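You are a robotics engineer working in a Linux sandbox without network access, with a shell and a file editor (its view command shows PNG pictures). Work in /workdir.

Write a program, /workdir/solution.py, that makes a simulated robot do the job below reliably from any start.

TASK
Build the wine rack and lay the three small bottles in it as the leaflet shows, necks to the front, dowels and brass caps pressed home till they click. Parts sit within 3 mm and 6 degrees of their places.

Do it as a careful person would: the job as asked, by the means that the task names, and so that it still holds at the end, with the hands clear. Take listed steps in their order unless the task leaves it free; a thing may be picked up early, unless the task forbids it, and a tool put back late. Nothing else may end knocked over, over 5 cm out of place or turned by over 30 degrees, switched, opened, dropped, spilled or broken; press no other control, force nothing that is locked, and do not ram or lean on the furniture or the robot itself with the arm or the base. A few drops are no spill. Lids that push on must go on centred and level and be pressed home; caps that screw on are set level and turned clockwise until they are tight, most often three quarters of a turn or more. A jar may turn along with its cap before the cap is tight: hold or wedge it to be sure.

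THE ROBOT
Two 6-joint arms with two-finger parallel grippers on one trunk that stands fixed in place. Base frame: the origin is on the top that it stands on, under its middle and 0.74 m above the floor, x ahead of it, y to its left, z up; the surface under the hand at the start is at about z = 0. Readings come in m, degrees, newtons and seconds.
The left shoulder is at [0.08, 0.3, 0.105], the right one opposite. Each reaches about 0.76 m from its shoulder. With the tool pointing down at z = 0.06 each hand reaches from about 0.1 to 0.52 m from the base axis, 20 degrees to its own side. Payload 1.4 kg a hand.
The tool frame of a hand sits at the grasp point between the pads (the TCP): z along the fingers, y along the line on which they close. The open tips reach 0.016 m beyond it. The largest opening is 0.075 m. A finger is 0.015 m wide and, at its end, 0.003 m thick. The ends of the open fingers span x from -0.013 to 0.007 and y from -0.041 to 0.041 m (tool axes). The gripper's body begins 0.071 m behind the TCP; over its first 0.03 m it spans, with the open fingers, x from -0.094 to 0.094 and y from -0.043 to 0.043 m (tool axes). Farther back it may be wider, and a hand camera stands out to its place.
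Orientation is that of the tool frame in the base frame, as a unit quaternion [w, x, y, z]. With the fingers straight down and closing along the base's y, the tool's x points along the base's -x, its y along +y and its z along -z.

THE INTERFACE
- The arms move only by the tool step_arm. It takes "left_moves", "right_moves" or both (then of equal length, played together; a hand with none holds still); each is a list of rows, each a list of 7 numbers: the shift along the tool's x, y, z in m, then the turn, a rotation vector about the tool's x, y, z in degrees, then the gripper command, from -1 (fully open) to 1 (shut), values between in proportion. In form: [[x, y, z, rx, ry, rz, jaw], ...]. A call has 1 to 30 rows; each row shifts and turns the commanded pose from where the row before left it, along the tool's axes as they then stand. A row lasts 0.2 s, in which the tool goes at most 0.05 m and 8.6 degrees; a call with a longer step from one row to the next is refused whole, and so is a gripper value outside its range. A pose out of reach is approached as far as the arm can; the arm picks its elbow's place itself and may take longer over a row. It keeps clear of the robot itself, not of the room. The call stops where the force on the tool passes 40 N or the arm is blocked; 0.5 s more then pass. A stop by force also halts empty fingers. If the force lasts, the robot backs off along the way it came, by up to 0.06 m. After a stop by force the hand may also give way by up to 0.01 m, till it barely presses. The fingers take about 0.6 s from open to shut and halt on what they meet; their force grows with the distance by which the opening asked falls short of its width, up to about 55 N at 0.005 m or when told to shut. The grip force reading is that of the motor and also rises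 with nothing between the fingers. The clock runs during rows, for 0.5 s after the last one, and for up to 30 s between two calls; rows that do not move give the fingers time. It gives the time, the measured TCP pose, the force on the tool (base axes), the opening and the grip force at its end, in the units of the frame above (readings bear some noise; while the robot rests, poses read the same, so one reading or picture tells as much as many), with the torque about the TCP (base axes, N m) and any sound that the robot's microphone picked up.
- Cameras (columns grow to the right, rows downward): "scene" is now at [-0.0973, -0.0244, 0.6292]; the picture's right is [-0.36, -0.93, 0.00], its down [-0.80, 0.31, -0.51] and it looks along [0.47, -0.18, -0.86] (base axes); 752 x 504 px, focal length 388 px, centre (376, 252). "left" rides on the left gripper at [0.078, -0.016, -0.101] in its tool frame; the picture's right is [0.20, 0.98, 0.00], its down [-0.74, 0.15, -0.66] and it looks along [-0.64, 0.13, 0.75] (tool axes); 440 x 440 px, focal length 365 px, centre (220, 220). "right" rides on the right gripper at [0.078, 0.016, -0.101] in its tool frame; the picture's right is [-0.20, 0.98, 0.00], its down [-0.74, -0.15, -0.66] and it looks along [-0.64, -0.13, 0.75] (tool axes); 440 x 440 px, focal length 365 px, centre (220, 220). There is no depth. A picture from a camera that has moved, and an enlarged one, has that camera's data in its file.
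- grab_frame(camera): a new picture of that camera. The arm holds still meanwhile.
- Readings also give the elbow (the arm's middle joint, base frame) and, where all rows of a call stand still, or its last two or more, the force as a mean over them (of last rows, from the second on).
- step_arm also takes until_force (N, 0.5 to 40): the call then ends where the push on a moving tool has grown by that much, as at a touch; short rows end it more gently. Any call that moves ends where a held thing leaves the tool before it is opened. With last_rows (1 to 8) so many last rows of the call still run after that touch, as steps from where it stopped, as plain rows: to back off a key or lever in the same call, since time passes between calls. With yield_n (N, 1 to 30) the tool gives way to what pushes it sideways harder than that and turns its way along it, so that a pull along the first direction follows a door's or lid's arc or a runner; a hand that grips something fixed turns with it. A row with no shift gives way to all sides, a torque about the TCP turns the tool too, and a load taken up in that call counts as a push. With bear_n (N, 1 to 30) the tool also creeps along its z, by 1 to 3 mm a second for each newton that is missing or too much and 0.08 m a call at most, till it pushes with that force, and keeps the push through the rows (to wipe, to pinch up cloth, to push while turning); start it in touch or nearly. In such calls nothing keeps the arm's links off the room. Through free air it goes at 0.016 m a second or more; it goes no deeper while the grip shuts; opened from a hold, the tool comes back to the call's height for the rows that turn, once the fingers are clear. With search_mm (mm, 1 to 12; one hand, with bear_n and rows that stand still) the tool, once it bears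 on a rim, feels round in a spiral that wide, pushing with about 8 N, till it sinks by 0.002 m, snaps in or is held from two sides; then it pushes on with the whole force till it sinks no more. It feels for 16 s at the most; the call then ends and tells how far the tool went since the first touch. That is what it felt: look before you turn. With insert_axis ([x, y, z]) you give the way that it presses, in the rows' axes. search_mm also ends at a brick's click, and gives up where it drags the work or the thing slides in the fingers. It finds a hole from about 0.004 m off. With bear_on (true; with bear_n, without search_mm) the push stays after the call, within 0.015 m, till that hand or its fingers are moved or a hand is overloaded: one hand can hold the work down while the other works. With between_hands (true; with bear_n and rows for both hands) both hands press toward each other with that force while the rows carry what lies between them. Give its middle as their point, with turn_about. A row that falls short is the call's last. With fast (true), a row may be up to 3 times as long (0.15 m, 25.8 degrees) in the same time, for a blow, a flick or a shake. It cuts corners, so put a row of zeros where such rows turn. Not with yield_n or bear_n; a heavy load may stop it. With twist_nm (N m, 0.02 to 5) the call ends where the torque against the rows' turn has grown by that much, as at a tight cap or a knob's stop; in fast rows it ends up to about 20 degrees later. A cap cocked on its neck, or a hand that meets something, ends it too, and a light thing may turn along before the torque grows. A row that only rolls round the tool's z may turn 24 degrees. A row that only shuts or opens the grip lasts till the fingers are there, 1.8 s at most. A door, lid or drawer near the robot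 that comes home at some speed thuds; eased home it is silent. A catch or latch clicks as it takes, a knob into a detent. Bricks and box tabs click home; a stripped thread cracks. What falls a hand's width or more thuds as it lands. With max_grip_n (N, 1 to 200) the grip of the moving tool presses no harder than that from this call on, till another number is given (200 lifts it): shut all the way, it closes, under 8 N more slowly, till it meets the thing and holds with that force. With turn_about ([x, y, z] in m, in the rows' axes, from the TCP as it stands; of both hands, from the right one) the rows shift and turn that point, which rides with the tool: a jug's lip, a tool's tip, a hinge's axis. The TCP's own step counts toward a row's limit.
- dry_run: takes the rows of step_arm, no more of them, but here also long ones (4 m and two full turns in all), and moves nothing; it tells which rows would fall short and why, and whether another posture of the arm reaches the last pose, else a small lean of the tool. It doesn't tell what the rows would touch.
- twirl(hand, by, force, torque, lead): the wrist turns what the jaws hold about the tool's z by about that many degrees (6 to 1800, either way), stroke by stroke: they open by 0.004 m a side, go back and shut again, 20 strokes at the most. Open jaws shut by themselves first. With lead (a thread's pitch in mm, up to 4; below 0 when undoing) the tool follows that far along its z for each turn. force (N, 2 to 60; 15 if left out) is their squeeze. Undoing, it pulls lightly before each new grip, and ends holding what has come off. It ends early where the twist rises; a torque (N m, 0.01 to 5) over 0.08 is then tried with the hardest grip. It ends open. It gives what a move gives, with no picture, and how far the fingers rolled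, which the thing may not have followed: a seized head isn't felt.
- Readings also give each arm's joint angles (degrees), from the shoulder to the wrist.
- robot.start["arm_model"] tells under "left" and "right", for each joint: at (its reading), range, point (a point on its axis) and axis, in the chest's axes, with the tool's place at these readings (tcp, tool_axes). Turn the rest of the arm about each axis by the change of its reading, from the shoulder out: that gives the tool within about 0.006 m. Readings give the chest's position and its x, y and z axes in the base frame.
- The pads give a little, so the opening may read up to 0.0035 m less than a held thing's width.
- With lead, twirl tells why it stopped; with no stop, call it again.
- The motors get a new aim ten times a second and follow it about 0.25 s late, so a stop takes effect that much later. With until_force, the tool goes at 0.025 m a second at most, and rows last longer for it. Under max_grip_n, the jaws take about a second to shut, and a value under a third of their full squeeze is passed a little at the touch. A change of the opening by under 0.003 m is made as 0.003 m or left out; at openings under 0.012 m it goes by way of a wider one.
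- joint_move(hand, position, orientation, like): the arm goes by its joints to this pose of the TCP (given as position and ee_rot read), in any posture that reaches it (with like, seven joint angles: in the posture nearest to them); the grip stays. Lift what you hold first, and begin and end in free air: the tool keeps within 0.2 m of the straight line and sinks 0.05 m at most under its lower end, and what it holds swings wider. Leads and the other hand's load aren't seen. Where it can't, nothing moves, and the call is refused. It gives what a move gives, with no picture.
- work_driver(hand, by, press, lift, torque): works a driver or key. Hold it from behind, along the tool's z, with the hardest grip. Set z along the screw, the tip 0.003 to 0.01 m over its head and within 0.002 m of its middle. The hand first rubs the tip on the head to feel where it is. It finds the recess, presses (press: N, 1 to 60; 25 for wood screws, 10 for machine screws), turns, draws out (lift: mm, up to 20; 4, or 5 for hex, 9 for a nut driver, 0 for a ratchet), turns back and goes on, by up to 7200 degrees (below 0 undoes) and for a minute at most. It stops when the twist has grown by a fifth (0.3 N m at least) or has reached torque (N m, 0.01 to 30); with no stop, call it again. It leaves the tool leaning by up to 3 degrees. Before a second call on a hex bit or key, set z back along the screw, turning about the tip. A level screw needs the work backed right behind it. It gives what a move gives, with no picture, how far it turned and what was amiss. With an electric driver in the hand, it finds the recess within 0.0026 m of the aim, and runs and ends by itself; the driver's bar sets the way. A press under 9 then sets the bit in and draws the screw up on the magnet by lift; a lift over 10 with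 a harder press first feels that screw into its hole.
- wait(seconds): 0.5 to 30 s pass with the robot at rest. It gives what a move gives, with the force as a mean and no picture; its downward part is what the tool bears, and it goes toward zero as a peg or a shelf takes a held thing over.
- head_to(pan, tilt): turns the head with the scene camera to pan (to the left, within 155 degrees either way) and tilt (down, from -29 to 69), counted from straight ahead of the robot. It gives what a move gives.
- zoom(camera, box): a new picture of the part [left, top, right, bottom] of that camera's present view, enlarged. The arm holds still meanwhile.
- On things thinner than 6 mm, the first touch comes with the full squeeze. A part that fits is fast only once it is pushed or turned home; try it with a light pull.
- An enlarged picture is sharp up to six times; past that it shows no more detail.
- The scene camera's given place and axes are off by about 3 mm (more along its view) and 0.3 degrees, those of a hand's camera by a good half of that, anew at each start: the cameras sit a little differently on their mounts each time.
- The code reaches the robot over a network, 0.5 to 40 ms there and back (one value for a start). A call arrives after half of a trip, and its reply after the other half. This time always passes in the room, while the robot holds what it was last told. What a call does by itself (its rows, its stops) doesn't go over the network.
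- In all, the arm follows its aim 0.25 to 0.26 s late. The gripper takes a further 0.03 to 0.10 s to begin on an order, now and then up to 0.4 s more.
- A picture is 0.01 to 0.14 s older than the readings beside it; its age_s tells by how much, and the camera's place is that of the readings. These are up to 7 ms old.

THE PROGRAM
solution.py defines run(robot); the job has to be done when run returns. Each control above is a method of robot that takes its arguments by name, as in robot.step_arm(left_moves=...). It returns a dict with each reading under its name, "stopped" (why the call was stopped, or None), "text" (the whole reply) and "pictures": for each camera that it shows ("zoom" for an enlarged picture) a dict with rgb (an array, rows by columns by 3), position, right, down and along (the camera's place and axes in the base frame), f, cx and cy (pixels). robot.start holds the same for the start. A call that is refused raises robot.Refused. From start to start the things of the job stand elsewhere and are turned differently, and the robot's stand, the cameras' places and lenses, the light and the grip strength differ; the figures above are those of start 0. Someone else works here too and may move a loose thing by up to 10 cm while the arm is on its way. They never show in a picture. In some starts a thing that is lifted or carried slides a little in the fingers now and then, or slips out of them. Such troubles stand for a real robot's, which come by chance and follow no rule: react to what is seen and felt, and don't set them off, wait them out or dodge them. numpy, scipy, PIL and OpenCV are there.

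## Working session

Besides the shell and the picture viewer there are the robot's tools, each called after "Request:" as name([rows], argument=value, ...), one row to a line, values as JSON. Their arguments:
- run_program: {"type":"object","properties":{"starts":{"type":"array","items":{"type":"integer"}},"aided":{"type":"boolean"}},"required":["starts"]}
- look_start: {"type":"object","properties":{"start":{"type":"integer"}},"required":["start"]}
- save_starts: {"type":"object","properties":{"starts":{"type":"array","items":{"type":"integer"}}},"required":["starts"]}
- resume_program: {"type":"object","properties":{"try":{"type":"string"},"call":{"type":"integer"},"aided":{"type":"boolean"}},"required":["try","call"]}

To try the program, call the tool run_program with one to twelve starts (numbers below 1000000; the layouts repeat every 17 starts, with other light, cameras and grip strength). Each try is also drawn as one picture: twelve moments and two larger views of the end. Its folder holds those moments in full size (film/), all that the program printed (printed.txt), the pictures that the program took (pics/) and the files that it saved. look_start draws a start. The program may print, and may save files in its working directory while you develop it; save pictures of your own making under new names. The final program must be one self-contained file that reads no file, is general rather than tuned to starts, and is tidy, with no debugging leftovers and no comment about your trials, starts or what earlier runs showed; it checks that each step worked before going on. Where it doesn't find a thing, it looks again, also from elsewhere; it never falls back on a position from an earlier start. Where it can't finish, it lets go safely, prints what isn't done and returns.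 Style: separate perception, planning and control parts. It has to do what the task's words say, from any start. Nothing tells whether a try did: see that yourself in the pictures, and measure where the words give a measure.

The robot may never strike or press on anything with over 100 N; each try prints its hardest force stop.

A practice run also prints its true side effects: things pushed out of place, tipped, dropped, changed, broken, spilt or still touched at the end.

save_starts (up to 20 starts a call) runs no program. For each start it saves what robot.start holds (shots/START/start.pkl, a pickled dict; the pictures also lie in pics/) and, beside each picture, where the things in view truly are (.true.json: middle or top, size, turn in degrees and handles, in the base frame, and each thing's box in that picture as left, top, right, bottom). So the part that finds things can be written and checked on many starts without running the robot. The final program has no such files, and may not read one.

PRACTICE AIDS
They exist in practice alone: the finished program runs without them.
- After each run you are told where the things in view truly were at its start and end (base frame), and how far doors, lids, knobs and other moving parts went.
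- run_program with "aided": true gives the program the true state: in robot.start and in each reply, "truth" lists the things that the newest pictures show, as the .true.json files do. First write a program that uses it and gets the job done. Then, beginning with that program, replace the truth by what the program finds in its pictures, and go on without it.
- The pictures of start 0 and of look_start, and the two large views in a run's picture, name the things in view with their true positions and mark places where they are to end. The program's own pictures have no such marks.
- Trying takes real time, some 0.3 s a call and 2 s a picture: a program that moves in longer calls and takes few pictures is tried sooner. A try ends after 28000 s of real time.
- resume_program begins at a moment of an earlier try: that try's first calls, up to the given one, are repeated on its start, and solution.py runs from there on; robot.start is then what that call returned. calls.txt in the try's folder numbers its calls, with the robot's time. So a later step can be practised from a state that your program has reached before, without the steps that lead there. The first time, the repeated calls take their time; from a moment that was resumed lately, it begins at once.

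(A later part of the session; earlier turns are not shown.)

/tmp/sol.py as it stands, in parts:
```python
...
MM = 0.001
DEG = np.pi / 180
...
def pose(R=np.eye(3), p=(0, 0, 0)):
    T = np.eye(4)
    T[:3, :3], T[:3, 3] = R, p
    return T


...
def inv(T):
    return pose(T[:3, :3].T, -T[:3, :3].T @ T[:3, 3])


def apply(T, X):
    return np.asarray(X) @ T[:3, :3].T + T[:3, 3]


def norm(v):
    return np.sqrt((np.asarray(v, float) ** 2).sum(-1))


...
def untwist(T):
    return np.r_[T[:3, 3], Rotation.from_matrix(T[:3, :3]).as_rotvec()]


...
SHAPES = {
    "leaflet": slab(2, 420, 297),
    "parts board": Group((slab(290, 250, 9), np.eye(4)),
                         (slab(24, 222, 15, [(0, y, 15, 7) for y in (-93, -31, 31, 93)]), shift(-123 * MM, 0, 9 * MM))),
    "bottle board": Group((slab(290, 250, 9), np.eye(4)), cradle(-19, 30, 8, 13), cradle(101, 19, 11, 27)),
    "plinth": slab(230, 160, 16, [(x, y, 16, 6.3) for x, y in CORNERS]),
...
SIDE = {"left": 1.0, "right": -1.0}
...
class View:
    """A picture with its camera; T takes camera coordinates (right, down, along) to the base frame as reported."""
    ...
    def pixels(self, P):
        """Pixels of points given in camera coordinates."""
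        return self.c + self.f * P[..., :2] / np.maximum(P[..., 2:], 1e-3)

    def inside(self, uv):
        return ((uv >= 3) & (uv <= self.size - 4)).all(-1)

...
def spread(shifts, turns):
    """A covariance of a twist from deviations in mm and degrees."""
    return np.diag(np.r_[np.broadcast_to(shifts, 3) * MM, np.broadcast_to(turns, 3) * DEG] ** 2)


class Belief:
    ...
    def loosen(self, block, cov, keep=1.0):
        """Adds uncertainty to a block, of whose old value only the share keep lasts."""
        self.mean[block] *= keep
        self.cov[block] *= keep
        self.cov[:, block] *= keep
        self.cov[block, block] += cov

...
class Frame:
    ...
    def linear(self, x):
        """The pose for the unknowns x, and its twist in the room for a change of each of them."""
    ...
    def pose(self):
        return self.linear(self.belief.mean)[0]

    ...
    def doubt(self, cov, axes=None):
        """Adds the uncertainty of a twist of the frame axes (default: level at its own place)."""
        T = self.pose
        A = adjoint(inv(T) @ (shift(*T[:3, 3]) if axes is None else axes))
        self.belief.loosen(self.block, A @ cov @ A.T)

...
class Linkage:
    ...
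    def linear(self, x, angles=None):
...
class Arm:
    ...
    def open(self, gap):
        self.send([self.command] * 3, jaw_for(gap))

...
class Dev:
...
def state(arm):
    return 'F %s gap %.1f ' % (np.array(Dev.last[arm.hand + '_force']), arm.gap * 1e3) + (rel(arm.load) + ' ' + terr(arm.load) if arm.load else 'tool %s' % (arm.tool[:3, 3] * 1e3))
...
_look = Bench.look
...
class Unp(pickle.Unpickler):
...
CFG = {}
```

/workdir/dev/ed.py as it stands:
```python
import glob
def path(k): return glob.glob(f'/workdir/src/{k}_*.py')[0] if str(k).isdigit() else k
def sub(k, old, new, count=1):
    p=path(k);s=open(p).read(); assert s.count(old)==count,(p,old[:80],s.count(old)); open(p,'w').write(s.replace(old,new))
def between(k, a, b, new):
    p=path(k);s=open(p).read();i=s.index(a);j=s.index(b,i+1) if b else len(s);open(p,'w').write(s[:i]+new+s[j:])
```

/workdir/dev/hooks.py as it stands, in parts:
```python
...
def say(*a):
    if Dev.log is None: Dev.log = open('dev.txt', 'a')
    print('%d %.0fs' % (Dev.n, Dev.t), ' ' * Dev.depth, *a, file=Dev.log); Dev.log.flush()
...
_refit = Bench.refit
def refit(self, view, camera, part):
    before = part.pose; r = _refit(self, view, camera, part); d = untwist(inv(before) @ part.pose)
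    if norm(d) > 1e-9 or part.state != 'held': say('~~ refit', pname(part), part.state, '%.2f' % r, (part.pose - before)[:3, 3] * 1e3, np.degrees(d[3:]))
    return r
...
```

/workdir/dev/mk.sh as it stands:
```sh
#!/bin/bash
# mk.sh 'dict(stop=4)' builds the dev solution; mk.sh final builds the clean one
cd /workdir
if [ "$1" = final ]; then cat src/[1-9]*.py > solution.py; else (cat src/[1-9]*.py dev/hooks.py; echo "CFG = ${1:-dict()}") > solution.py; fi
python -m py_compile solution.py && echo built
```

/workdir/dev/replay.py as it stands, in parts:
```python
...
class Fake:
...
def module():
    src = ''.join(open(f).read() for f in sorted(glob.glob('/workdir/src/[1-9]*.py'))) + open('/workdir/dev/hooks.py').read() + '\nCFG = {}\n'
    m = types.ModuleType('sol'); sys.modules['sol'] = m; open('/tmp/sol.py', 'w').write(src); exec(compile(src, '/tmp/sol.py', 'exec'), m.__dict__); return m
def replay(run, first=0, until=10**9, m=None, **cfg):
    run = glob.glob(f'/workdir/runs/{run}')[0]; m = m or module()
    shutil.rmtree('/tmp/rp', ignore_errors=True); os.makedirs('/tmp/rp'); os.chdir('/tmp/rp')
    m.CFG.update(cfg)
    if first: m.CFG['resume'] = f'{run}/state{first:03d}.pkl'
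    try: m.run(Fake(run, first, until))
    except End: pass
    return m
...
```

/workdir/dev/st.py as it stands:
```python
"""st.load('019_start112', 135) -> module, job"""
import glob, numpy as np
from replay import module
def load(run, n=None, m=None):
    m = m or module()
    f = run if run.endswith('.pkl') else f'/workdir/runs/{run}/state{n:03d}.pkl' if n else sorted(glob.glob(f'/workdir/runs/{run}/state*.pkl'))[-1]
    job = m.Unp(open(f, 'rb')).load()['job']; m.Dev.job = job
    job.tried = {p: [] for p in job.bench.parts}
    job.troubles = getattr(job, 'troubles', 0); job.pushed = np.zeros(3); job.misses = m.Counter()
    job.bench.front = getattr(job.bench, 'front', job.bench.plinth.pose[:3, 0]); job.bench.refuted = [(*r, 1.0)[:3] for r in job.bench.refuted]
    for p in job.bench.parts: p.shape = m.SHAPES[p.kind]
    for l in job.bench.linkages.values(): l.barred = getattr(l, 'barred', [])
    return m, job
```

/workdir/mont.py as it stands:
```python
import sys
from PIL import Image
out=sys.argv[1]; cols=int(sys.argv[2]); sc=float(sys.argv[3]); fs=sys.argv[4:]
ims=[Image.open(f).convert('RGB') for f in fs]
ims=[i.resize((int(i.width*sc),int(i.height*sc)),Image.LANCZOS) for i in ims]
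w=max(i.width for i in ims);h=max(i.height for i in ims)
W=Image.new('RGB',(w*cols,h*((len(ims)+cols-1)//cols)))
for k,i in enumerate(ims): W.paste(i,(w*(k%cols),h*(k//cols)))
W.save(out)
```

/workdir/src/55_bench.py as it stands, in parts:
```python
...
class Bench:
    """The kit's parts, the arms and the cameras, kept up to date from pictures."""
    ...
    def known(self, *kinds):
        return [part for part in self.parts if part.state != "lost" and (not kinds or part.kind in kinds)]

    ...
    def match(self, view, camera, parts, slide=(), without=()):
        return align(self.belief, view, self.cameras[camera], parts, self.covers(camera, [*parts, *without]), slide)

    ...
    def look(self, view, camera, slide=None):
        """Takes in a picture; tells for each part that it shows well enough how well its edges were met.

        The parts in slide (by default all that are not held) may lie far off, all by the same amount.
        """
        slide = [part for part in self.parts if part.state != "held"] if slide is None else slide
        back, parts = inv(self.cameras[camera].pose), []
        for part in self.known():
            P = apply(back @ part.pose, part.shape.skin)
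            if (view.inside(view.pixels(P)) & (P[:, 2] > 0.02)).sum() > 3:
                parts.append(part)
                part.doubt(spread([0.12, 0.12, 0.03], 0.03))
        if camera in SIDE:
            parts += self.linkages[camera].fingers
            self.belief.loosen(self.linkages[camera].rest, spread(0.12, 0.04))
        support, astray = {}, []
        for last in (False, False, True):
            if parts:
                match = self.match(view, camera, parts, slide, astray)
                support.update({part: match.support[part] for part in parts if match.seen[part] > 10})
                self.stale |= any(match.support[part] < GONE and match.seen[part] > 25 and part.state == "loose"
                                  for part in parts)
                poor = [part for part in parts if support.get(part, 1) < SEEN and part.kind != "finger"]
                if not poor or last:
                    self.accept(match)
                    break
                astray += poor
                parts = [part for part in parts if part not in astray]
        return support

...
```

View /workdir/pics/m1.png

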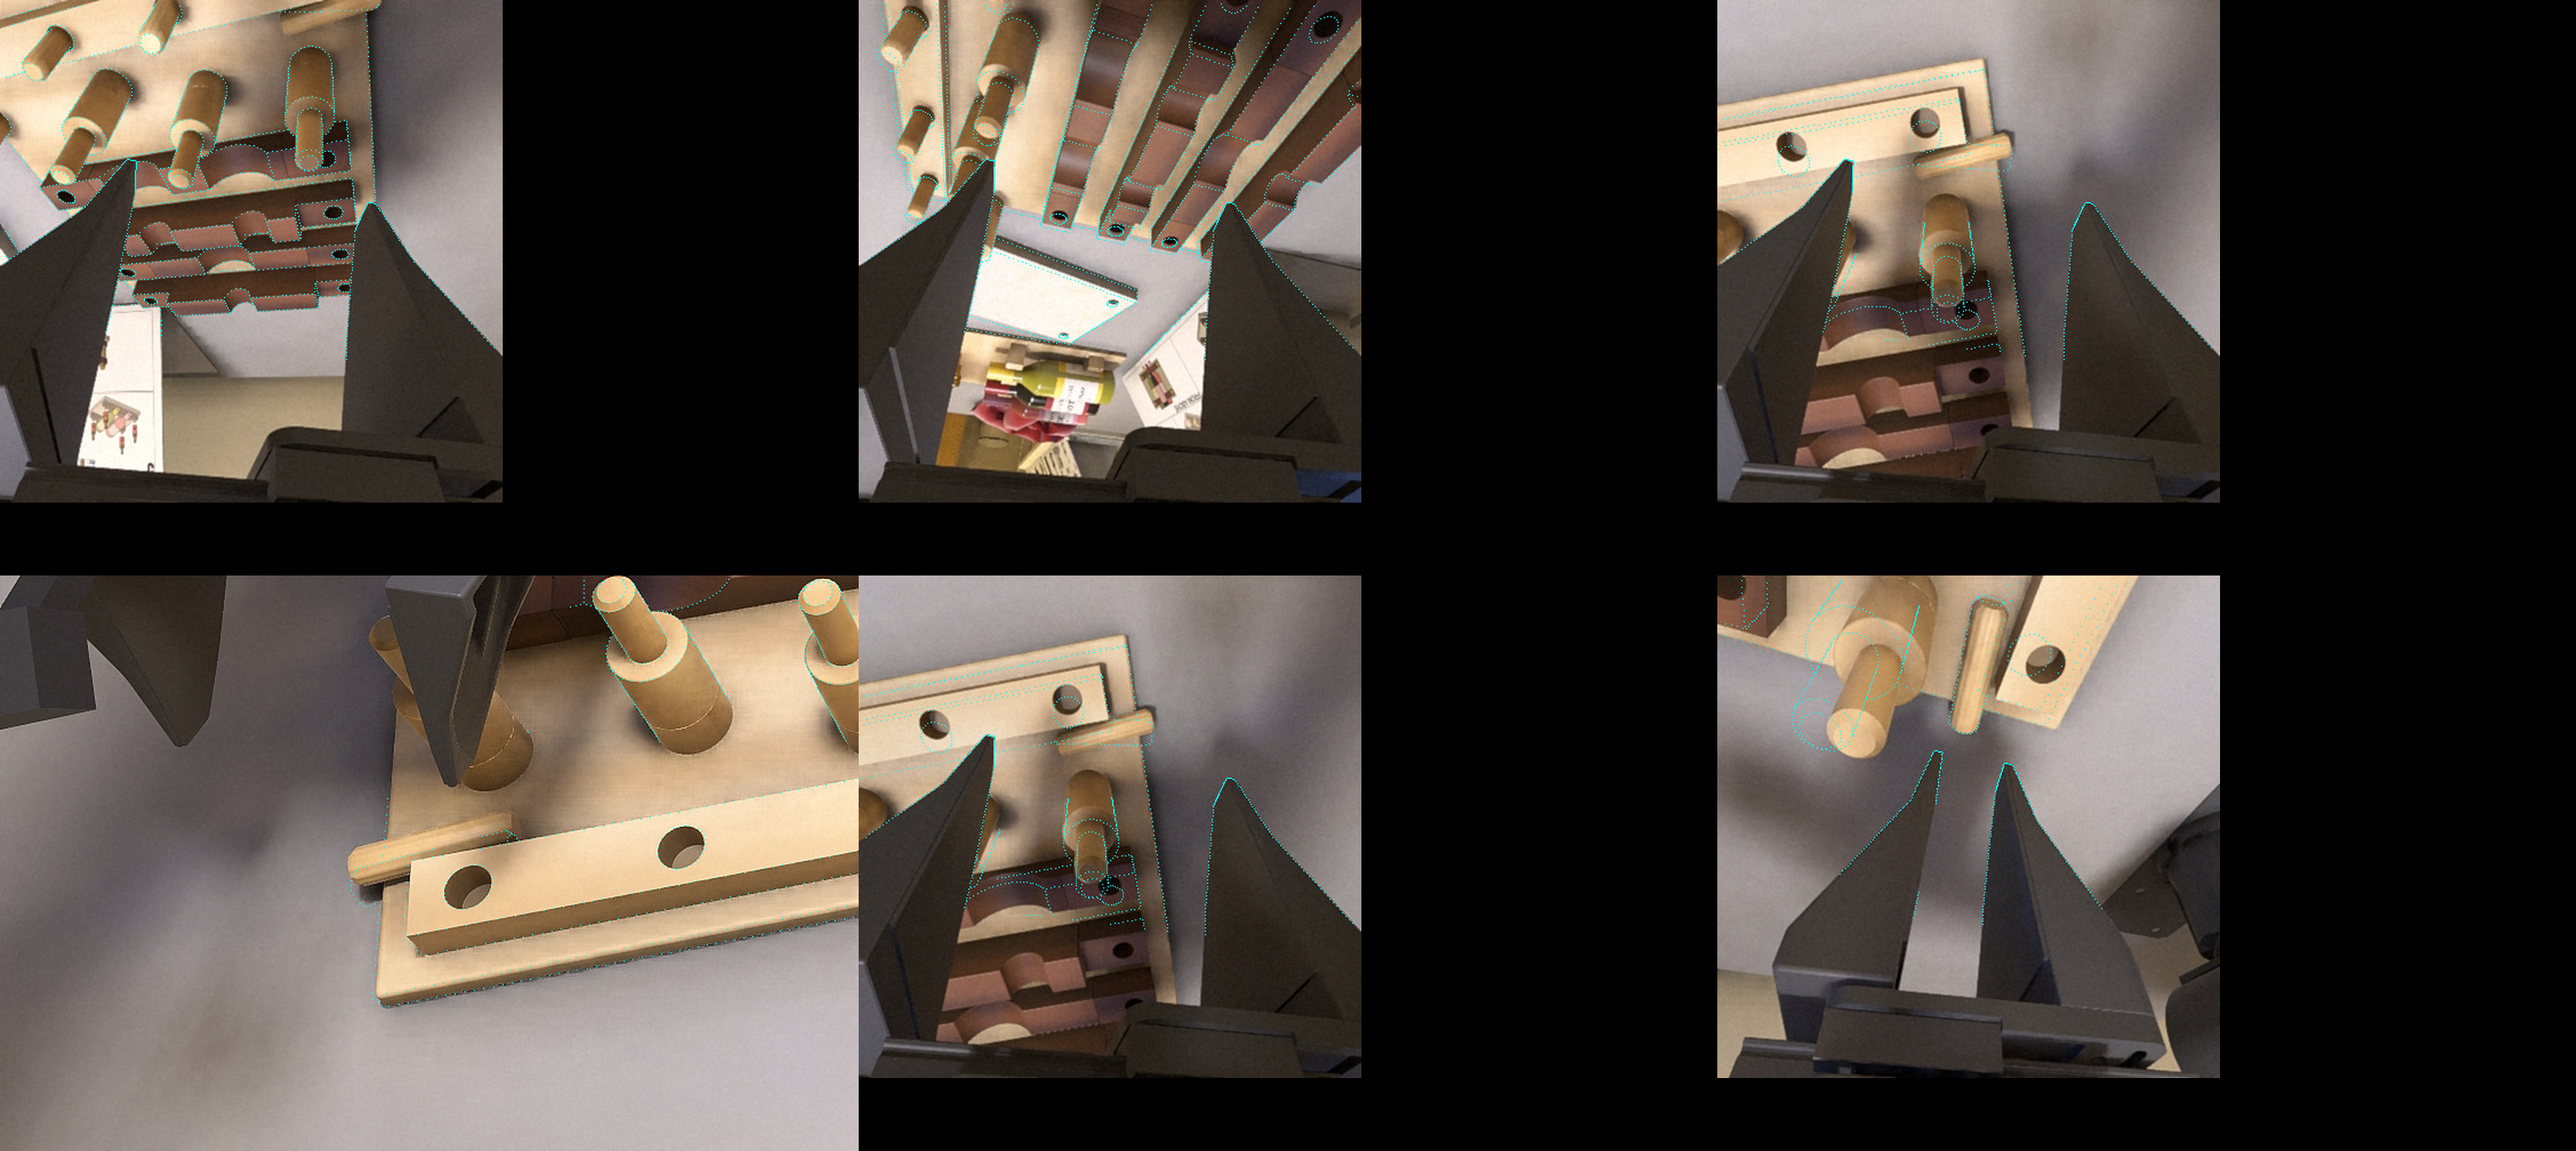

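```bash
cd /workdir/dev; cat > f2.py <<'EOF'
import glob, re, sys
tot=0
for f in sorted(glob.glob('/workdir/runs/03[1-9]_*/dev.txt')):
    bad=[]
    for l in open(f):
        m=re.match(r'(\d+) \d+s\s+look (left|right) f(\d+) n(\d+) cpu\S+ (.*)', l)
        if not m: continue
        tot+=1
        items=[(a,float(b)) for a,b in re.findall(r'([a-z_0-9]+) (\d\.\d\d)', m[5]) if a!='fin']
        n=int(m[4])-2; low=[a for a,b in items if b<0.5]
        if n>=1 and len(low)>=max(2,0.5*n): bad.append('%s%s(%d/%d)'%(m[1],m[2][0],len(low),n))
    if bad: print(f.split('/')[-2], ' '.join(bad))
print(tot)
EOF
python f2.py
```

```text
031_start460 65r(10/11)
031_start465 470r(2/3) 473r(10/11)
031_start467 104r(9/9) 169r(8/8)
032_start471 251r(3/5)
032_start474 355r(4/4) 361r(5/10) 399r(5/8) 404r(6/12) 410r(6/11) 431r(6/12) 437r(5/7) 442r(8/13) 450r(8/13) 473l(7/14) 553r(4/8) 585l(7/14) 592l(3/5)
032_start475 330r(5/6)
032_start476 370l(8/11) 375l(7/10) 378l(10/13) 380l(5/7) 385l(7/13) 391l(9/15) 416r(7/14) 418r(4/5) 431r(7/13) 435r(7/12) 448r(6/12) 451r(6/12) 460r(6/11) 469r(6/12) 482r(3/6) 557r(7/10) 577r(7/10) 594r(7/10) 613r(7/10) 668r(3/6) 705r(5/7) 816r(7/10) 844l(6/11) 879r(7/12) 882r(2/3) 898r(5/9) 902r(4/8) 905r(4/8) 930r(7/11) 933r(2/3) 941l(6/9) 961r(7/11) 992r(6/11) 1023r(6/11) 1054r(7/11) 1065l(5/8) 1086r(7/11) 1100l(4/8) 1120r(7/9) 1138r(7/11) 1149l(4/7) 1152l(4/8) 1170r(8/11) 1184l(6/10) 1202r(8/11)
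032_start478 539l(8/12) 545l(10/13) 549l(9/18) 635l(8/16) 678l(11/18) 683l(3/6) 691l(5/8) 761r(2/4) 764r(5/8) 767r(7/10) 772r(2/4) 780r(2/4) 810r(5/8) 812r(5/8) 823r(5/8) 841r(5/8) 856r(5/8) 901r(5/7) 906r(6/7) 909r(6/9) 911r(6/9) 927r(6/9) 941r(6/9) 956r(6/9) 977r(6/7) 983r(5/7) 1005r(2/4) 1010r(2/4) 1013r(5/8) 1015r(5/8) 1031r(5/8) 1047r(5/8) 1065r(5/8) 1079r(2/4) 1085r(2/4) 1107r(3/5) 1112r(3/5) 1116r(4/8) 1131r(4/7) 1145r(4/7) 1180r(3/5) 1186r(3/5)
032_start480 234r(4/8)
034_start549 71r(6/9)
034_start550 130r(5/8)
034_start554 430r(3/4)
034_start558 492r(3/4)
035_start562 458r(2/3)
035_start566 697r(3/6)
035_start567 234r(3/5) 272r(4/6)
035_start574 64r(11/12)
037_start591 148l(4/5)
037_start594 551r(8/8) 759l(10/11) 792l(8/10) 989l(10/10)
039_start618 76r(2/4) 119r(3/4) 130r(11/11) 322r(5/7) 333r(5/8) 712r(4/4) 717r(3/4) 919r(4/4) 957r(4/6) 1170r(2/3) 1380r(2/3)
039_start620 134r(7/9)
039_start625 150l(5/5) 176l(5/5) 182l(3/4) 184l(4/4)
10275
```

```bash
cd /workdir/runs; python ../mont.py ../pics/m1.png 4 1.05 031_start460/v065.jpg 031_start465/v473.jpg 031_start467/v104.jpg 031_start467/v169.jpg 034_start549/v071.jpg 034_start550/v130.jpg 035_start574/v064.jpg 039_start620/v134.jpg 037_start594/v551.jpg 037_start594/v759.jpg 037_start591/v148.jpg 035_start567/v234.jpg; for x in 031_start460:65 031_start465:473 031_start467:104 031_start467:169 034_start549:71 034_start550:130 035_start574:64 039_start620:134 037_start594:551 037_start594:759; do r=${x%:*}; n=${x#*:}; echo "-- $r"; grep -B2 -A3 "^$n .*look" $r/dev.txt | cut -c1-170; done
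```

```text
-- 031_start460
62 115s   == advance 1 cpu 45 
62 115s    grip dowel1[215 157  35] hold(right lean 25 x 0 z 37 slack 9 cost 1.1 head 15 roll 0)
65 120s      look right f364 n13 cpu0.3 parts_board 0.18|low_back 0.17|low_neck 0.20|top_back 0.33|top_neck 0.40|post1 0.41|post2 0.48|post3 0.44|dowel1 0.43 d[-0.1  0.7 
71 128s      close: F [ 0.4 -6.4  0.1] gap 10.5 tool [215.2 157.   46.8]
73 130s     look right f364 n13 cpu0.1 dowel1 0.69 d[-0.2  2.3  1. ]
73 130s       inhand [ 0.5 -0.1 36.1] lean 25.3 roll -0.2 err [2.5 1.1 0.6]
-- 031_start465
470 622s       inhand [-33.6   0.   20.2] lean 20.2 roll -0.6 err [6.6 7.5 1.2]
470 622s   fit right place(top back rail 0 60)
473 626s     look right f364 n13 cpu0.3 leaflet 0.45 d[ 0.4 -0.  -0.2]|parts_board 0.15|rose 0.46|chardonnay 0.37|low_neck 0.13|top_back 0.92 d[-0.4  0.7  0.6]|top_neck 0
473 626s     ~~ refit plinth loose 0.98 [-0.   1.2  0. ] [-0.  0. -1.]
473 626s       inhand [-33.5   0.   20.2] lean 20.2 roll -0.6 err [-5.5 -0.6 -8.9]
473 626s    thread right place(top back rail 0 60) 
-- 031_start467
101 162s   == advance 1 cpu 53 merlot [-3.  -4.3 -0.1] rose [-3.5 -4.2 -0.2] chardonnay [-2.6 -3.2 -0.2]
101 162s    grip dowel1[211 155  35] hold(right lean 14 x 0 z 37 slack 9 cost 0.8 head 75 roll 0)
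104 167s      look right f364 n11 cpu0.2 parts_board 0.21|low_back 0.12|low_neck 0.28|top_back 0.30|post0 0.46|post1 0.45|post2 0.10|dowel1 0.40|dowel2 0.25
108 173s      close: F [-0.5  1.   3.1] gap 10.5 tool [210.3 154.9  48.9]
110 175s     ~~ refit dowel1 held 0.85 [-0.1 -1.3 -1.4] [-0.2 -0.   0. ]
110 175s     look right f364 n11 cpu0.1 dowel1 0.86 d[0.2 0.5 1. ]
-- 031_start467
161 240s   inspect dowel3[234  37  15]
164 243s     look left f364 n13 cpu0.3 dowel3 0.60 d[1.9 0.4 0.6]
169 253s     look right f364 n10 cpu0.2 parts_board 0.13|low_back 0.14|low_neck 0.18|top_back 0.17|top_neck 0.02|post2 0.11|post3 0.03|dowel3 0.06
169 253s     ~~ refit dowel3 loose 0.03 [0. 0. 0.] [0. 0. 0.]
169 253s     refute dowel3[236  38  16]
169 253s     **  the dowel is not where it was
-- 034_start549
69 123s      close: F [0.4 1.1 2.7] gap 10.4 tool [165.3 138.8  47.7]
71 125s     ~~ refit dowel0 held 0.80 [-0.9 -3.3 -2.8] [ 0.1  1.5 -0. ]
71 125s     look right f364 n11 cpu0.1 parts_board 0.32|low_back 0.34|low_neck 0.29|top_back 0.26|top_neck 0.18|post1 0.54|post3 0.52|dowel0 0.80 d[ 0.5  1.8 -0.1]|dowel2
71 125s       inhand [ 2.1  0.1 39.7] lean 16.5 roll -0.1 
71 125s   fit right place(dowel -95 -60)
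74 128s     look right f364 n13 cpu0.1 dowel0 0.86 d[-0.9  0.6 -0.2]
-- 034_start550
127 182s   == advance 2 cpu 45 
127 182s    grip dowel0[213 157  35] hold(right lean 14 x 0 z 37 slack 9 cost 0.8 head 89 roll 0)
130 187s      look right f364 n10 cpu0.1 parts_board 0.44|low_back 0.16|low_neck 0.44|post0 0.36|post1 0.52|dowel0 0.55|dowel3 0.43
133 192s      close: F [ 4.3 14.4  2.1] gap 10.6 tool [212.3 157.6  48. ]
135 194s     look right f364 n9 cpu0.1 dowel0 0.81 d[ 1.2 -0.5  0.3]
135 194s       inhand [ 0.9  0.1 37.3] lean 15.8 roll 0.1 
-- 035_start574
60 98s    survey: lost [] 
60 98s    grip dowel2[212  33  35] hold(right lean 14 x 0 z 37 slack 9 cost 0.1 head 60 roll 0)
64 105s      look right f364 n14 cpu0.2 parts_board 0.18|low_back 0.18|low_neck 0.22|top_back 0.25|top_neck 0.17|post1 0.33|post3 0.10|dowel0 0.06|dowel1 0.04|dowel2 0.06
64 105s      ~~ refit dowel2 loose 0.72 [0. 0. 0.] [0. 0. 0.]
68 110s      close: F [-1.8 -2.5  4.4] gap 10.7 tool [211.5  32.   47.2]
70 112s     look right f364 n15 cpu0.2 dowel2 0.58 d[-1.2 -0.9 -1.5]|dowel3 0.04
-- 039_start620
131 186s   == advance 1 cpu 40 
131 186s    grip dowel1[213 158  35] hold(right lean 14 x 0 z 37 slack 9 cost 0.8 head 75 roll 0)
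134 190s      look right f364 n11 cpu0.2 parts_board 0.27|low_back 0.12|low_neck 0.31|top_back 0.35|post0 0.53|post2 0.43|dowel1 0.44|dowel2 0.36
139 197s      close: F [-1.  -6.1  0.7] gap 10.5 tool [212.2 159.   48.4]
141 199s     ~~ refit dowel1 held 0.81 [-0.1 -1.  -1.3] [-0.1 -0.4  0. ]
141 199s     look right f364 n11 cpu0.1 dowel1 0.82 d[0.9 1.4 1.8]
-- 037_start594
548 665s   clear low_neck[ 247 -155   32]
548 665s     grip low_neck[ 247 -155   32] hold(right lean 10 x 0 z 19 slack 9 cost 0.2 head 87 roll 0)
551 672s       look right f364 n10 cpu0.2 leaflet 0.25|parts_board 0.26|plinth 0.15|low_back 0.07|low_neck 0.11|top_neck 0.28|post1 0.11|dowel0 0.04
551 672s       ~~ refit low_neck loose 0.76 [-9.2 11.8 13.3] [ 0.2 -4.8  2.6]
555 678s       close: F [0.8 0.3 1.1] gap 23.2 tool [ 237.5 -144.    48.6]
558 680s      ~~ refit low_neck held 0.69 [ 0.2 -1.2  0.8] [  0.1 -10.9   0.1]
-- 037_start594
755 919s    survey: lost [] 
755 919s   inspect dowel1[ 238 -264   22]
759 926s     look left f364 n13 cpu0.5 bottle_board 0.19|plinth 0.07|rose 0.23|chardonnay 0.12|merlot 0.32|low_back 0.37|low_neck 0.51|cap1 0.47|dowel1 0.47 d[-0.6 -0.5  
764 937s     look right f364 n7 cpu0.1 dowel1 0.38 d[ 0.4 -1.4 -1. ]
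765 937s     look scene f1772 n5 cpu0.1 bottle_board 0.46|plinth 0.83|low_back 0.88|cap1 0.93|dowel1 0.18
765 937s    inspect: dowel1[ 238 -266   24] 
```

View /workdir/pics/m1.png

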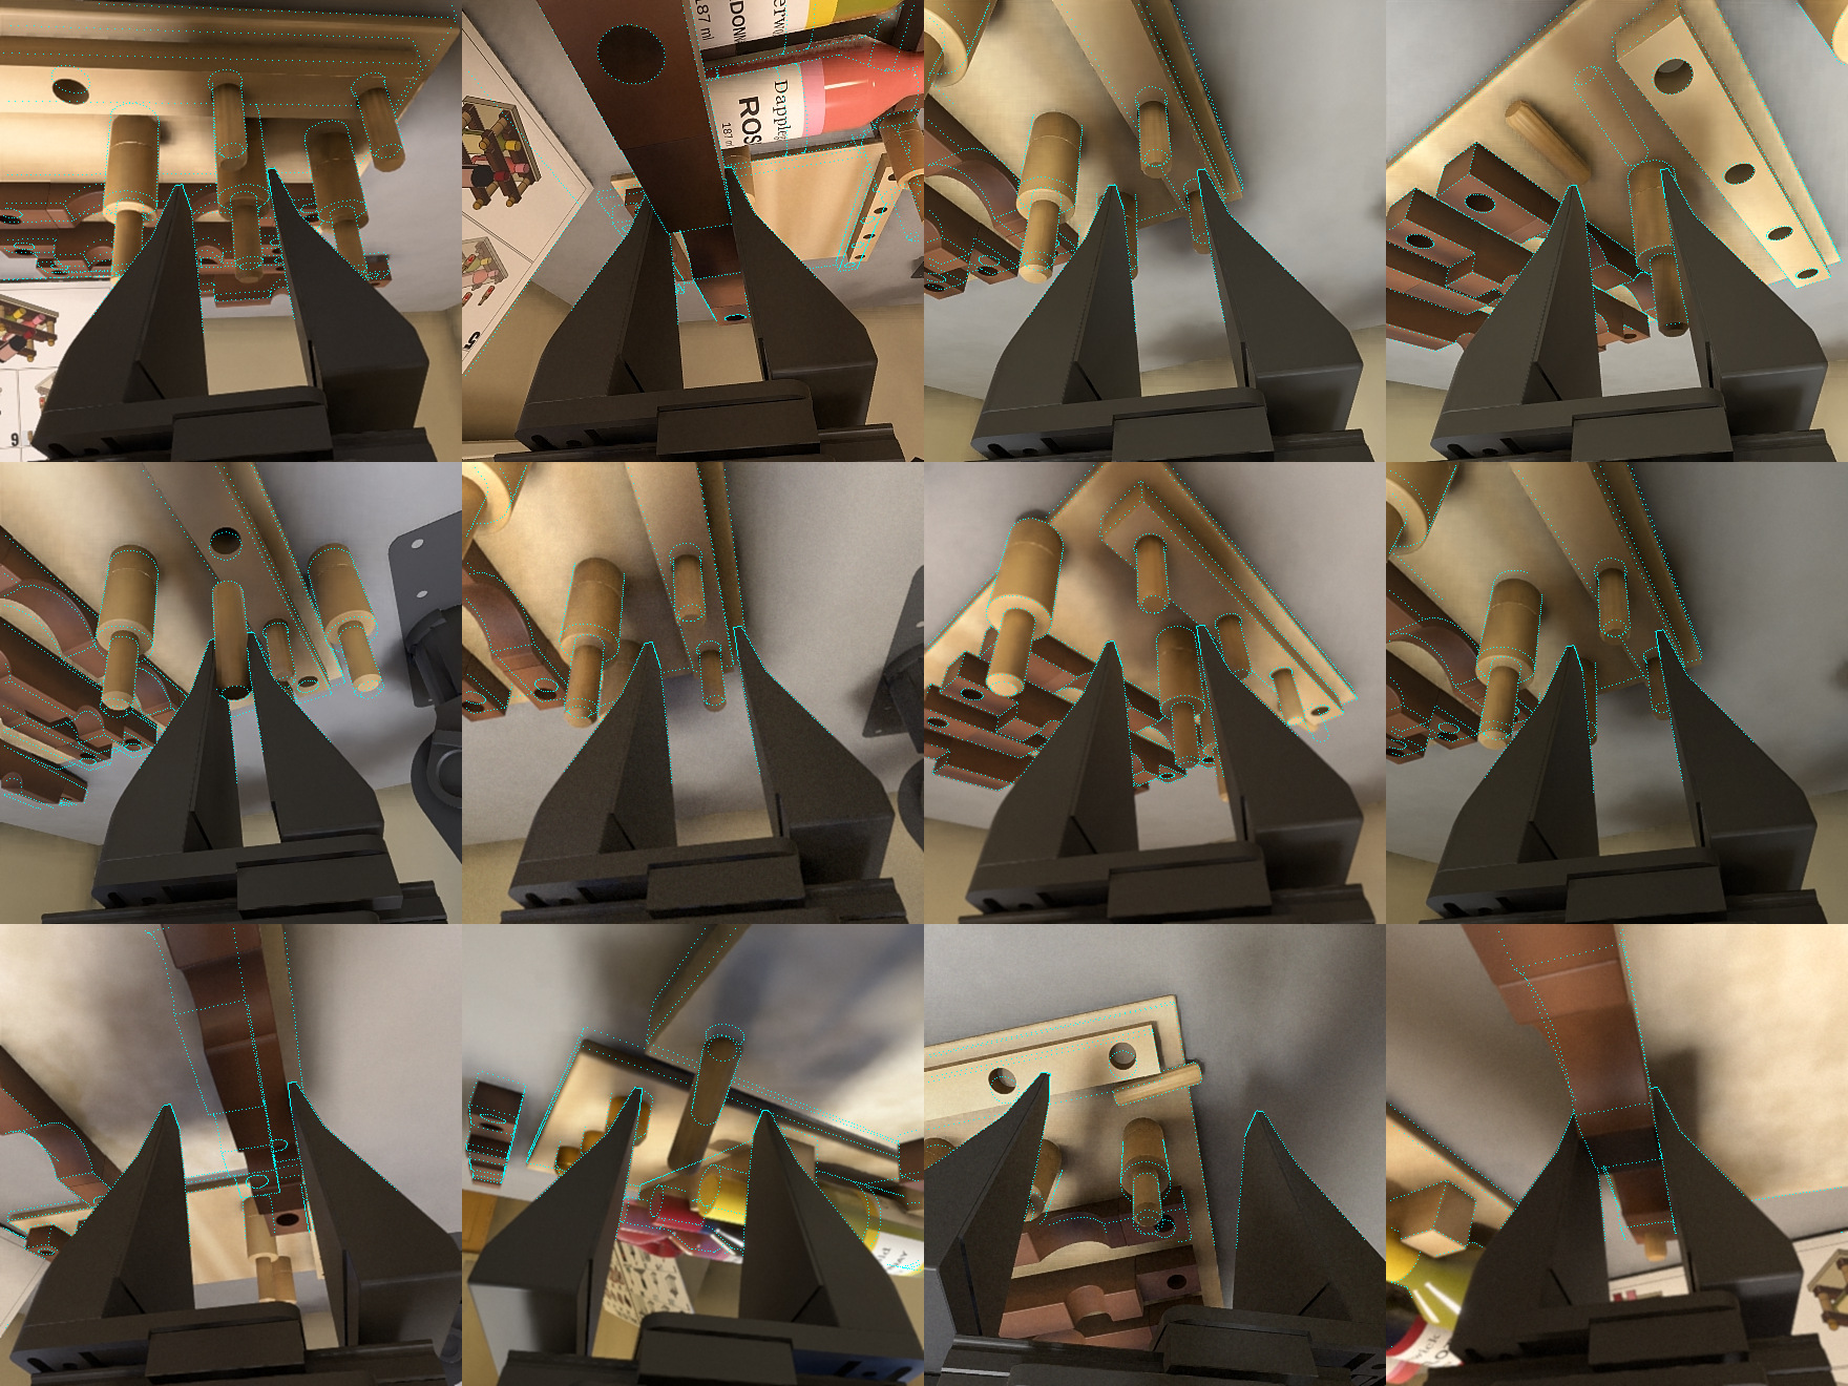

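```bash
cd /workdir/dev; mkdir -p /tmp/looks; cat > f3.py <<'EOF'
"""collects poor hand-camera looks: f3.py RUN[:call] ..."""
import sys, glob, pickle, os, re, numpy as np
import replay
from st import load
def collect(run, call=None):
    m = replay.module(); look = m.Bench.look
    def hooked(self, view, camera, slide=None):
        blob = pickle.dumps((self, camera, slide, m.View(view.rgb, view.f, view.c, view.T))) if camera in m.SIDE else None
        s = m._look(self, view, camera, slide)
        v = [x for p, x in s.items() if p.kind != 'finger' and p.state != 'held']
        if blob and v and np.mean(v) < 0.62: open(f'/tmp/looks/{run}_{m.Dev.n:04d}.pkl', 'wb').write(blob); print(run, m.Dev.n, camera, len(v), '%.2f' % np.mean(v), flush=True)
        return s
    m.Bench.look = hooked
    d = f'/workdir/runs/{run}'; first = 0
    if call:
        first = max(n for n in (int(re.findall(r'state(\d+)', f)[0]) for f in glob.glob(d + '/state*.pkl')) if n < call)
        first = 0 if first == 1 else first
    os.makedirs(f'/tmp/rp{os.getpid()}', exist_ok=True); os.chdir(f'/tmp/rp{os.getpid()}')
    if first: m.CFG['resume'] = f'{d}/state{first:03d}.pkl'
    m.CFG['exec'] = "job.misses=Counter(); job.pushed=np.zeros(3); job.troubles=getattr(job,'troubles',0); job.bench.front=getattr(job.bench,'front',job.bench.plinth.pose[:3,0]); job.bench.refuted=[(*r,1.0)[:3] for r in job.bench.refuted]"
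    try: m.run(replay.Fake(d, first, call or 10**9))
    except replay.End: pass
for a in sys.argv[1:]:
    run, _, call = a.partition(':'); collect(run, int(call) if call else None)
EOF
(python f3.py 031_start460:65 031_start465:473 031_start467:104 031_start467:169 034_start549:71 034_start550:130 035_start574:64 037_start594:551 037_start594:759 037_start591:42 037_start591:148 039_start620 039_start625 > /tmp/f3a.txt 2>&1 &
python f3.py 039_start612 039_start613 039_start614  > /tmp/f3b.txt 2>&1; wait); cat /tmp/f3a.txt /tmp/f3b.txt
```

```text
031_start460 65 right 11 0.38
031_start465 470 right 2 0.11
031_start465 473 right 10 0.23
031_start467 104 right 9 0.29
call 162 was joint_move now zoom
034_start549 71 right 8 0.36
034_start550 130 right 8 0.44
035_start574 64 right 12 0.21
call 531 was joint_move now step_arm
call 737 was joint_move now step_arm
037_start591 148 left 5 0.41
039_start620 89 right 3 0.57
039_start620 98 right 3 0.54
039_start620 134 right 9 0.38
039_start620 477 right 2 0.28
039_start620 684 right 1 0.57
The rack is built and the three bottles lie in it.
done 19 troubles 0 t 920.1 cpu 171 MB 628
039_start625 42 left 12 0.50
039_start625 150 left 5 0.27
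Trouble: the dowel is not where it was.
039_start625 176 left 5 0.27
039_start625 182 left 4 0.34
039_start625 184 left 4 0.19
039_start625 498 right 1 0.05
039_start625 698 right 1 0.58
The rack is built and the three bottles lie in it.
done 19 troubles 1 t 944.4 cpu 327 MB 693
039_start612 126 right 2 0.49
Trouble: stopped in row 6 (left hand): the held thing left the tool; the commanded pose is now the measured one.
039_start612 682 right 1 0.55
The rack is built and the three bottles lie in it.
done 19 troubles 1 t 939.9 cpu 146 MB 474
039_start613 638 right 1 0.57
The rack is built and the three bottles lie in it.
done 19 troubles 0 t 886.8 cpu 295 MB 474
039_start614 623 right 1 0.54
The rack is built and the three bottles lie in it.
done 19 troubles 0 t 866.5 cpu 419 MB 512
```

```bash
cd /workdir/dev; cat > f4.py <<'EOF'
import sys, glob, pickle, os, numpy as np, io, time
import replay
m = replay.module(); MM, DEG = m.MM, m.DEG
def ld(f): return m.Unp(open(f,'rb')).load()
def score(match, parts): 
    ps=[p for p in parts if p.kind!='finger' and p.state!='held' and match.seen[p]>10]
    return np.mean([match.support[p] for p in ps]) if ps else np.nan
for f in sorted(glob.glob('/tmp/looks/*.pkl')):
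    b, cam, slide, view = ld(f)
    for p in b.parts: p.shape = m.SHAPES[p.kind]
    slide = [p for p in b.parts if p.state != 'held'] if slide is None else slide
    back, parts = m.inv(b.cameras[cam].pose), []
    for part in b.known():
        P = m.apply(back @ part.pose, part.shape.skin)
        if (view.inside(view.pixels(P)) & (P[:, 2] > 0.02)).sum() > 3:
            parts.append(part); part.doubt(m.spread([0.12, 0.12, 0.03], 0.03))
    L = b.linkages[cam]; parts += L.fingers; b.belief.loosen(L.rest, m.spread(0.12, 0.04))
    mean, cov = b.belief.mean.copy(), b.belief.cov.copy(); T0 = L.pose
    out=[]
    def tr(name):
        k = b.match(view, cam, parts, slide)
        d = m.untwist(m.inv(T0) @ L.linear(k.mean)[0])
        out.append('%s %.2f' % (name, score(k, parts)) + ('(%.1f)'%(m.norm(d[:3])*1e3)))
        b.belief.mean, b.belief.cov = mean.copy(), cov.copy()
    tr('plain')
    k = b.match(view, cam, parts, []); out.append('noslide %.2f'%score(k,parts))
    for s,a in ((1,.3),(2,.6),(4,1.2)):
        b.belief.loosen(L.rest, m.spread(s,a)); tr('rest%d'%s)
    for a in (.4,1.):
        b.belief.loosen(L.offsets, np.eye(6)*(a*DEG)**2); tr('off%.1f'%a)
    print(os.path.basename(f)[:-4], len(parts)-2, ' '.join(out), flush=True)
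EOF
python f4.py
```

```text
031_start460_0065 11 plain 0.40(2.8) noslide 0.40 rest1 0.41(3.3) rest2 0.81(6.8) rest4 0.81(6.9) off0.4 0.81(6.9) off1.0 0.81(6.9)
031_start465_0470 3 plain 0.11(1.1) noslide 0.11 rest1 0.59(2.0) rest2 0.86(6.2) rest4 0.88(7.0) off0.4 0.83(5.7) off1.0 0.85(6.7)
031_start465_0473 13 plain 0.23(1.0) noslide 0.23 rest1 0.30(2.4) rest2 0.45(5.4) rest4 0.50(9.9) off0.4 0.53(11.2) off1.0 0.53(11.0)
031_start467_0104 9 plain 0.37(2.5) noslide 0.37 rest1 0.64(6.0) rest2 0.85(5.7) rest4 0.85(5.8) off0.4 0.85(5.7) off1.0 0.85(5.8)
034_start549_0071 11 plain 0.38(2.0) noslide 0.38 rest1 0.84(3.8) rest2 0.84(3.8) rest4 0.84(3.8) off0.4 0.84(3.8) off1.0 0.84(3.8)
034_start550_0130 8 plain 0.43(1.6) noslide 0.43 rest1 0.77(3.7) rest2 0.77(3.7) rest4 0.77(3.7) off0.4 0.77(3.7) off1.0 0.77(3.7)
035_start574_0064 13 plain 0.19(4.0) noslide 0.70 rest1 0.70(0.5) rest2 0.70(0.5) rest4 0.75(0.4) off0.4 0.75(0.3) off1.0 0.75(0.3)
037_start591_0148 9 plain 0.40(1.2) noslide 0.80 rest1 0.83(3.9) rest2 0.84(4.1) rest4 0.84(4.2) off0.4 0.82(4.0) off1.0 0.83(4.1)
039_start612_0126 4 plain 0.49(0.3) noslide 0.49 rest1 0.75(0.6) rest2 0.75(0.5) rest4 0.75(0.4) off0.4 0.75(0.6) off1.0 0.75(0.5)
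039_start612_0682 3 plain 0.55(1.0) noslide 0.55 rest1 0.54(1.2) rest2 0.54(1.3) rest4 0.54(1.4) off0.4 0.54(1.2) off1.0 0.57(2.5)
039_start613_0638 3 plain 0.57(0.7) noslide 0.57 rest1 0.56(0.9) rest2 0.56(0.9) rest4 0.56(1.0) off0.4 0.56(0.9) off1.0 0.57(1.0)
039_start614_0623 3 plain 0.54(0.5) noslide 0.54 rest1 0.56(0.8) rest2 0.57(1.0) rest4 0.57(1.8) off0.4 0.56(1.5) off1.0 0.57(1.6)
039_start620_0089 4 plain 0.52(0.7) noslide 0.52 rest1 0.67(1.0) rest2 0.68(1.0) rest4 0.68(1.1) off0.4 0.67(1.0) off1.0 0.68(1.1)
039_start620_0098 4 plain 0.54(0.7) noslide 0.54 rest1 0.68(1.0) rest2 0.68(1.1) rest4 0.68(1.2) off0.4 0.69(1.1) off1.0 0.69(1.1)
039_start620_0134 9 plain 0.43(1.8) noslide 0.43 rest1 0.83(4.5) rest2 0.82(4.5) rest4 0.82(4.6) off0.4 0.82(4.6) off1.0 0.82(4.6)
039_start620_0477 2 plain 0.29(0.4) noslide 0.29 rest1 0.74(3.8) rest2 0.75(4.3) rest4 0.77(4.5) off0.4 0.73(4.1) off1.0 0.73(4.3)
039_start620_0684 3 plain 0.57(0.6) noslide 0.57 rest1 0.57(0.8) rest2 0.61(2.3) rest4 0.61(2.5) off0.4 0.61(2.2) off1.0 0.61(2.5)
039_start625_0042 22 plain 0.51(3.3) noslide 0.83 rest1 0.83(5.1) rest2 0.83(5.1) rest4 0.83(5.1) off0.4 0.83(5.1) off1.0 0.83(5.1)
039_start625_0150 9 plain 0.30(1.7) noslide 0.30 rest1 0.79(6.5) rest2 0.79(6.8) rest4 0.79(7.1) off0.4 0.78(6.2) off1.0 0.79(6.7)
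039_start625_0176 9 plain 0.29(0.6) noslide 0.29 rest1 0.30(1.1) rest2 0.77(5.7) rest4 0.77(5.9) off0.4 0.75(5.1) off1.0 0.76(5.6)
039_start625_0182 4 plain 0.36(1.2) noslide 0.36 rest1 0.63(6.5) rest2 0.63(6.7) rest4 0.65(6.7) off0.4 0.63(6.5) off1.0 0.64(6.7)
039_start625_0184 4 plain 0.15(3.6) noslide 0.30 rest1 0.65(7.8) rest2 0.56(8.1) rest4 0.54(8.3) off0.4 0.56(8.2) off1.0 0.54(8.2)
039_start625_0498 3 plain 0.05(0.7) noslide 0.05 rest1 0.93(2.9) rest2 0.93(3.0) rest4 0.93(3.1) off0.4 0.93(2.8) off1.0 0.93(2.8)
039_start625_0698 3 plain 0.58(0.8) noslide 0.58 rest1 0.58(1.0) rest2 0.61(0.7) rest4 0.61(2.6) off0.4 0.58(1.0) off1.0 0.61(1.2)
```

```bash
cd /workdir/dev; python - <<'EOF'
from ed import *
sub('55', """                match = self.match(view, camera, parts, slide, astray)
""", """                match = self.match(view, camera, parts, slide, astray)
                if camera in SIDE and not astray:
                    match = self.relock(view, camera, parts, slide, match)
""")
sub('55', """    def refit(self, view, camera, part):""", """    def relock(self, view, hand, parts, slide, match):
        \"\"\"Takes an arm as being farther off than was thought, if its surroundings fit poorly and much better so.\"\"\"
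        def fit(trial):
            return np.mean([trial.support[part] for part in parts
                            if part.parent is not linkage and trial.seen[part] > 10] or [0])

        linkage, cov = self.linkages[hand], self.belief.cov.copy()
        if 0 < fit(match) < 0.62:
            self.belief.loosen(linkage.offsets, np.eye(6) * (0.3 * DEG) ** 2)
            self.belief.loosen(linkage.rest, spread(1.5, 0.4))
            self.plinth.doubt(spread([1.5, 1.5, 0], [0, 0, 0.5]))
            looser = self.match(view, hand, parts, slide)
            if fit(looser) > max(0.6, fit(match) + 0.15):
                return looser
            self.belief.cov = cov
        return match

    def refit(self, view, camera, part):""")
EOF
cat >> hooks.py <<'EOF'
_relock = Bench.relock
def relock(self, view, hand, parts, slide, match):
    r = _relock(self, view, hand, parts, slide, match)
    if r is not match:
        L = self.linkages[hand]; f = lambda k: np.mean([k.support[p] for p in parts if p.parent is not L and k.seen[p] > 10])
        say('~~ relock %.2f -> %.2f' % (f(match), f(r)), 'tool', (L.linear(r.mean)[0] - L.pose)[:3, 3] * 1e3, 'plinth', (self.plinth.linear(r.mean)[0] - self.plinth.pose)[:3, 3] * 1e3)
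    return r
Bench.relock = relock
EOF
cat > f5.py <<'EOF'
import sys, glob, pickle, os, numpy as np
import replay
m = replay.module(); os.chdir('/tmp')
m.say = lambda *a: print('    ', *a)
for f in sorted(glob.glob('/tmp/looks/*.pkl')):
    b, cam, slide, view = m.Unp(open(f,'rb')).load()
    for p in b.parts: p.shape = m.SHAPES[p.kind]
    s = m._look(b, view, cam, slide)
    print(os.path.basename(f)[:-4], ' '.join('%s %.2f' % (p.kind[:8], v) for p, v in s.items() if v < .6 or len(s) < 6))
EOF
python f5.py
```

```text
     ~~ relock 0.40 -> 0.81 tool [-2.7 -2.1 -6. ] plinth [-0.  0.  0.]
031_start460_0065 
     ~~ relock 0.11 -> 0.86 tool [-3.5 -4.8 -1.7] plinth [-0.  0.  0.]
031_start465_0470 parts bo 0.92 top back 0.88 top neck 0.80 finger 0.94 finger 0.93
     ~~ relock 0.23 -> 0.61 tool [6.5 2.4 8.9] plinth [0.1 3.6 0. ]
031_start465_0473 rose 0.43 chardonn 0.40 low neck 0.45 top neck 0.59 post 0.57 post 0.59
     ~~ relock 0.37 -> 0.85 tool [-0.9 -3.4 -4.6] plinth [0. 0. 0.]
031_start467_0104 
     ~~ relock 0.38 -> 0.84 tool [0.6 2.  3.2] plinth [-0. -0.  0.]
034_start549_0071 
     ~~ relock 0.43 -> 0.77 tool [-0.5 -2.4 -2.8] plinth [-0.  0. -0.]
034_start550_0130 
     ~~ relock 0.19 -> 0.70 tool [0.2 0.4 0.2] plinth [0. 0. 0.]
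035_start574_0064 dowel 0.05
     ~~ relock 0.40 -> 0.83 tool [ 4.  -0.3 -0.7] plinth [ 0.  0. -0.]
037_start591_0148 
     ~~ relock 0.49 -> 0.78 tool [-0.2  1.   0.2] plinth [-0.3  0.7  0. ]
039_start612_0126 parts bo 0.60 plinth 0.96 dowel 0.84 finger 0.70 finger 0.95
039_start612_0682 bottle b 0.55 merlot 0.73 finger 0.94 finger 0.96
039_start613_0638 bottle b 0.57 merlot 0.78 finger 0.96 finger 0.97
039_start614_0623 bottle b 0.54 merlot 0.75 finger 0.92 finger 0.96
     ~~ relock 0.52 -> 0.68 tool [ 0.7  1.4 -0.2] plinth [0.  0.6 0. ]
039_start620_0089 parts bo 0.55 low neck 0.53
039_start620_0098 parts bo 0.58 low neck 0.16
     ~~ relock 0.43 -> 0.82 tool [-0.4 -2.2 -4. ] plinth [0. 0. 0.]
039_start620_0134 
     ~~ relock 0.29 -> 0.74 tool [ 0.2 -0.5 -4.2] plinth [ 0.  0. -0.]
039_start620_0477 parts bo 0.77 post 0.70 finger 0.88 finger 0.98
039_start620_0684 bottle b 0.57 merlot 0.79 finger 0.95 finger 0.98
     ~~ relock 0.51 -> 0.83 tool [-1.9 -2.7  3.9] plinth [ 0.8 -0.1  0. ]
039_start625_0042 
     ~~ relock 0.30 -> 0.79 tool [ 6.2 -1.4  2. ] plinth [-0. -0. -0.]
039_start625_0150 dowel 0.48
     ~~ relock 0.29 -> 0.76 tool [ 4.9 -0.9  2.3] plinth [-0. -0. -0.]
039_start625_0176 dowel 0.42
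     ~~ relock 0.36 -> 0.63 tool [ 6.5 -1.2  0.2] plinth [0.1 0.1 0. ]
039_start625_0182 parts bo 0.58 dowel 0.27
039_start625_0184 parts bo 0.20 post 0.15 dowel 0.09 low back 0.31
     ~~ relock 0.05 -> 0.93 tool [0.4 1.7 2.3] plinth [ 0.  0. -0.]
039_start625_0498 parts bo 0.93 post 0.68 finger 0.95 finger 0.98
039_start625_0698 bottle b 0.58 merlot 0.81 finger 0.96 finger 0.98
```

```bash
cd /workdir; cp -r src src_bak17
dev/mk.sh 'dict()'; awk 'length>120' src/*.py; df -h /workdir | tail -1
```

```text
built
/dev/vda        252G   23G   59G  28% /
```

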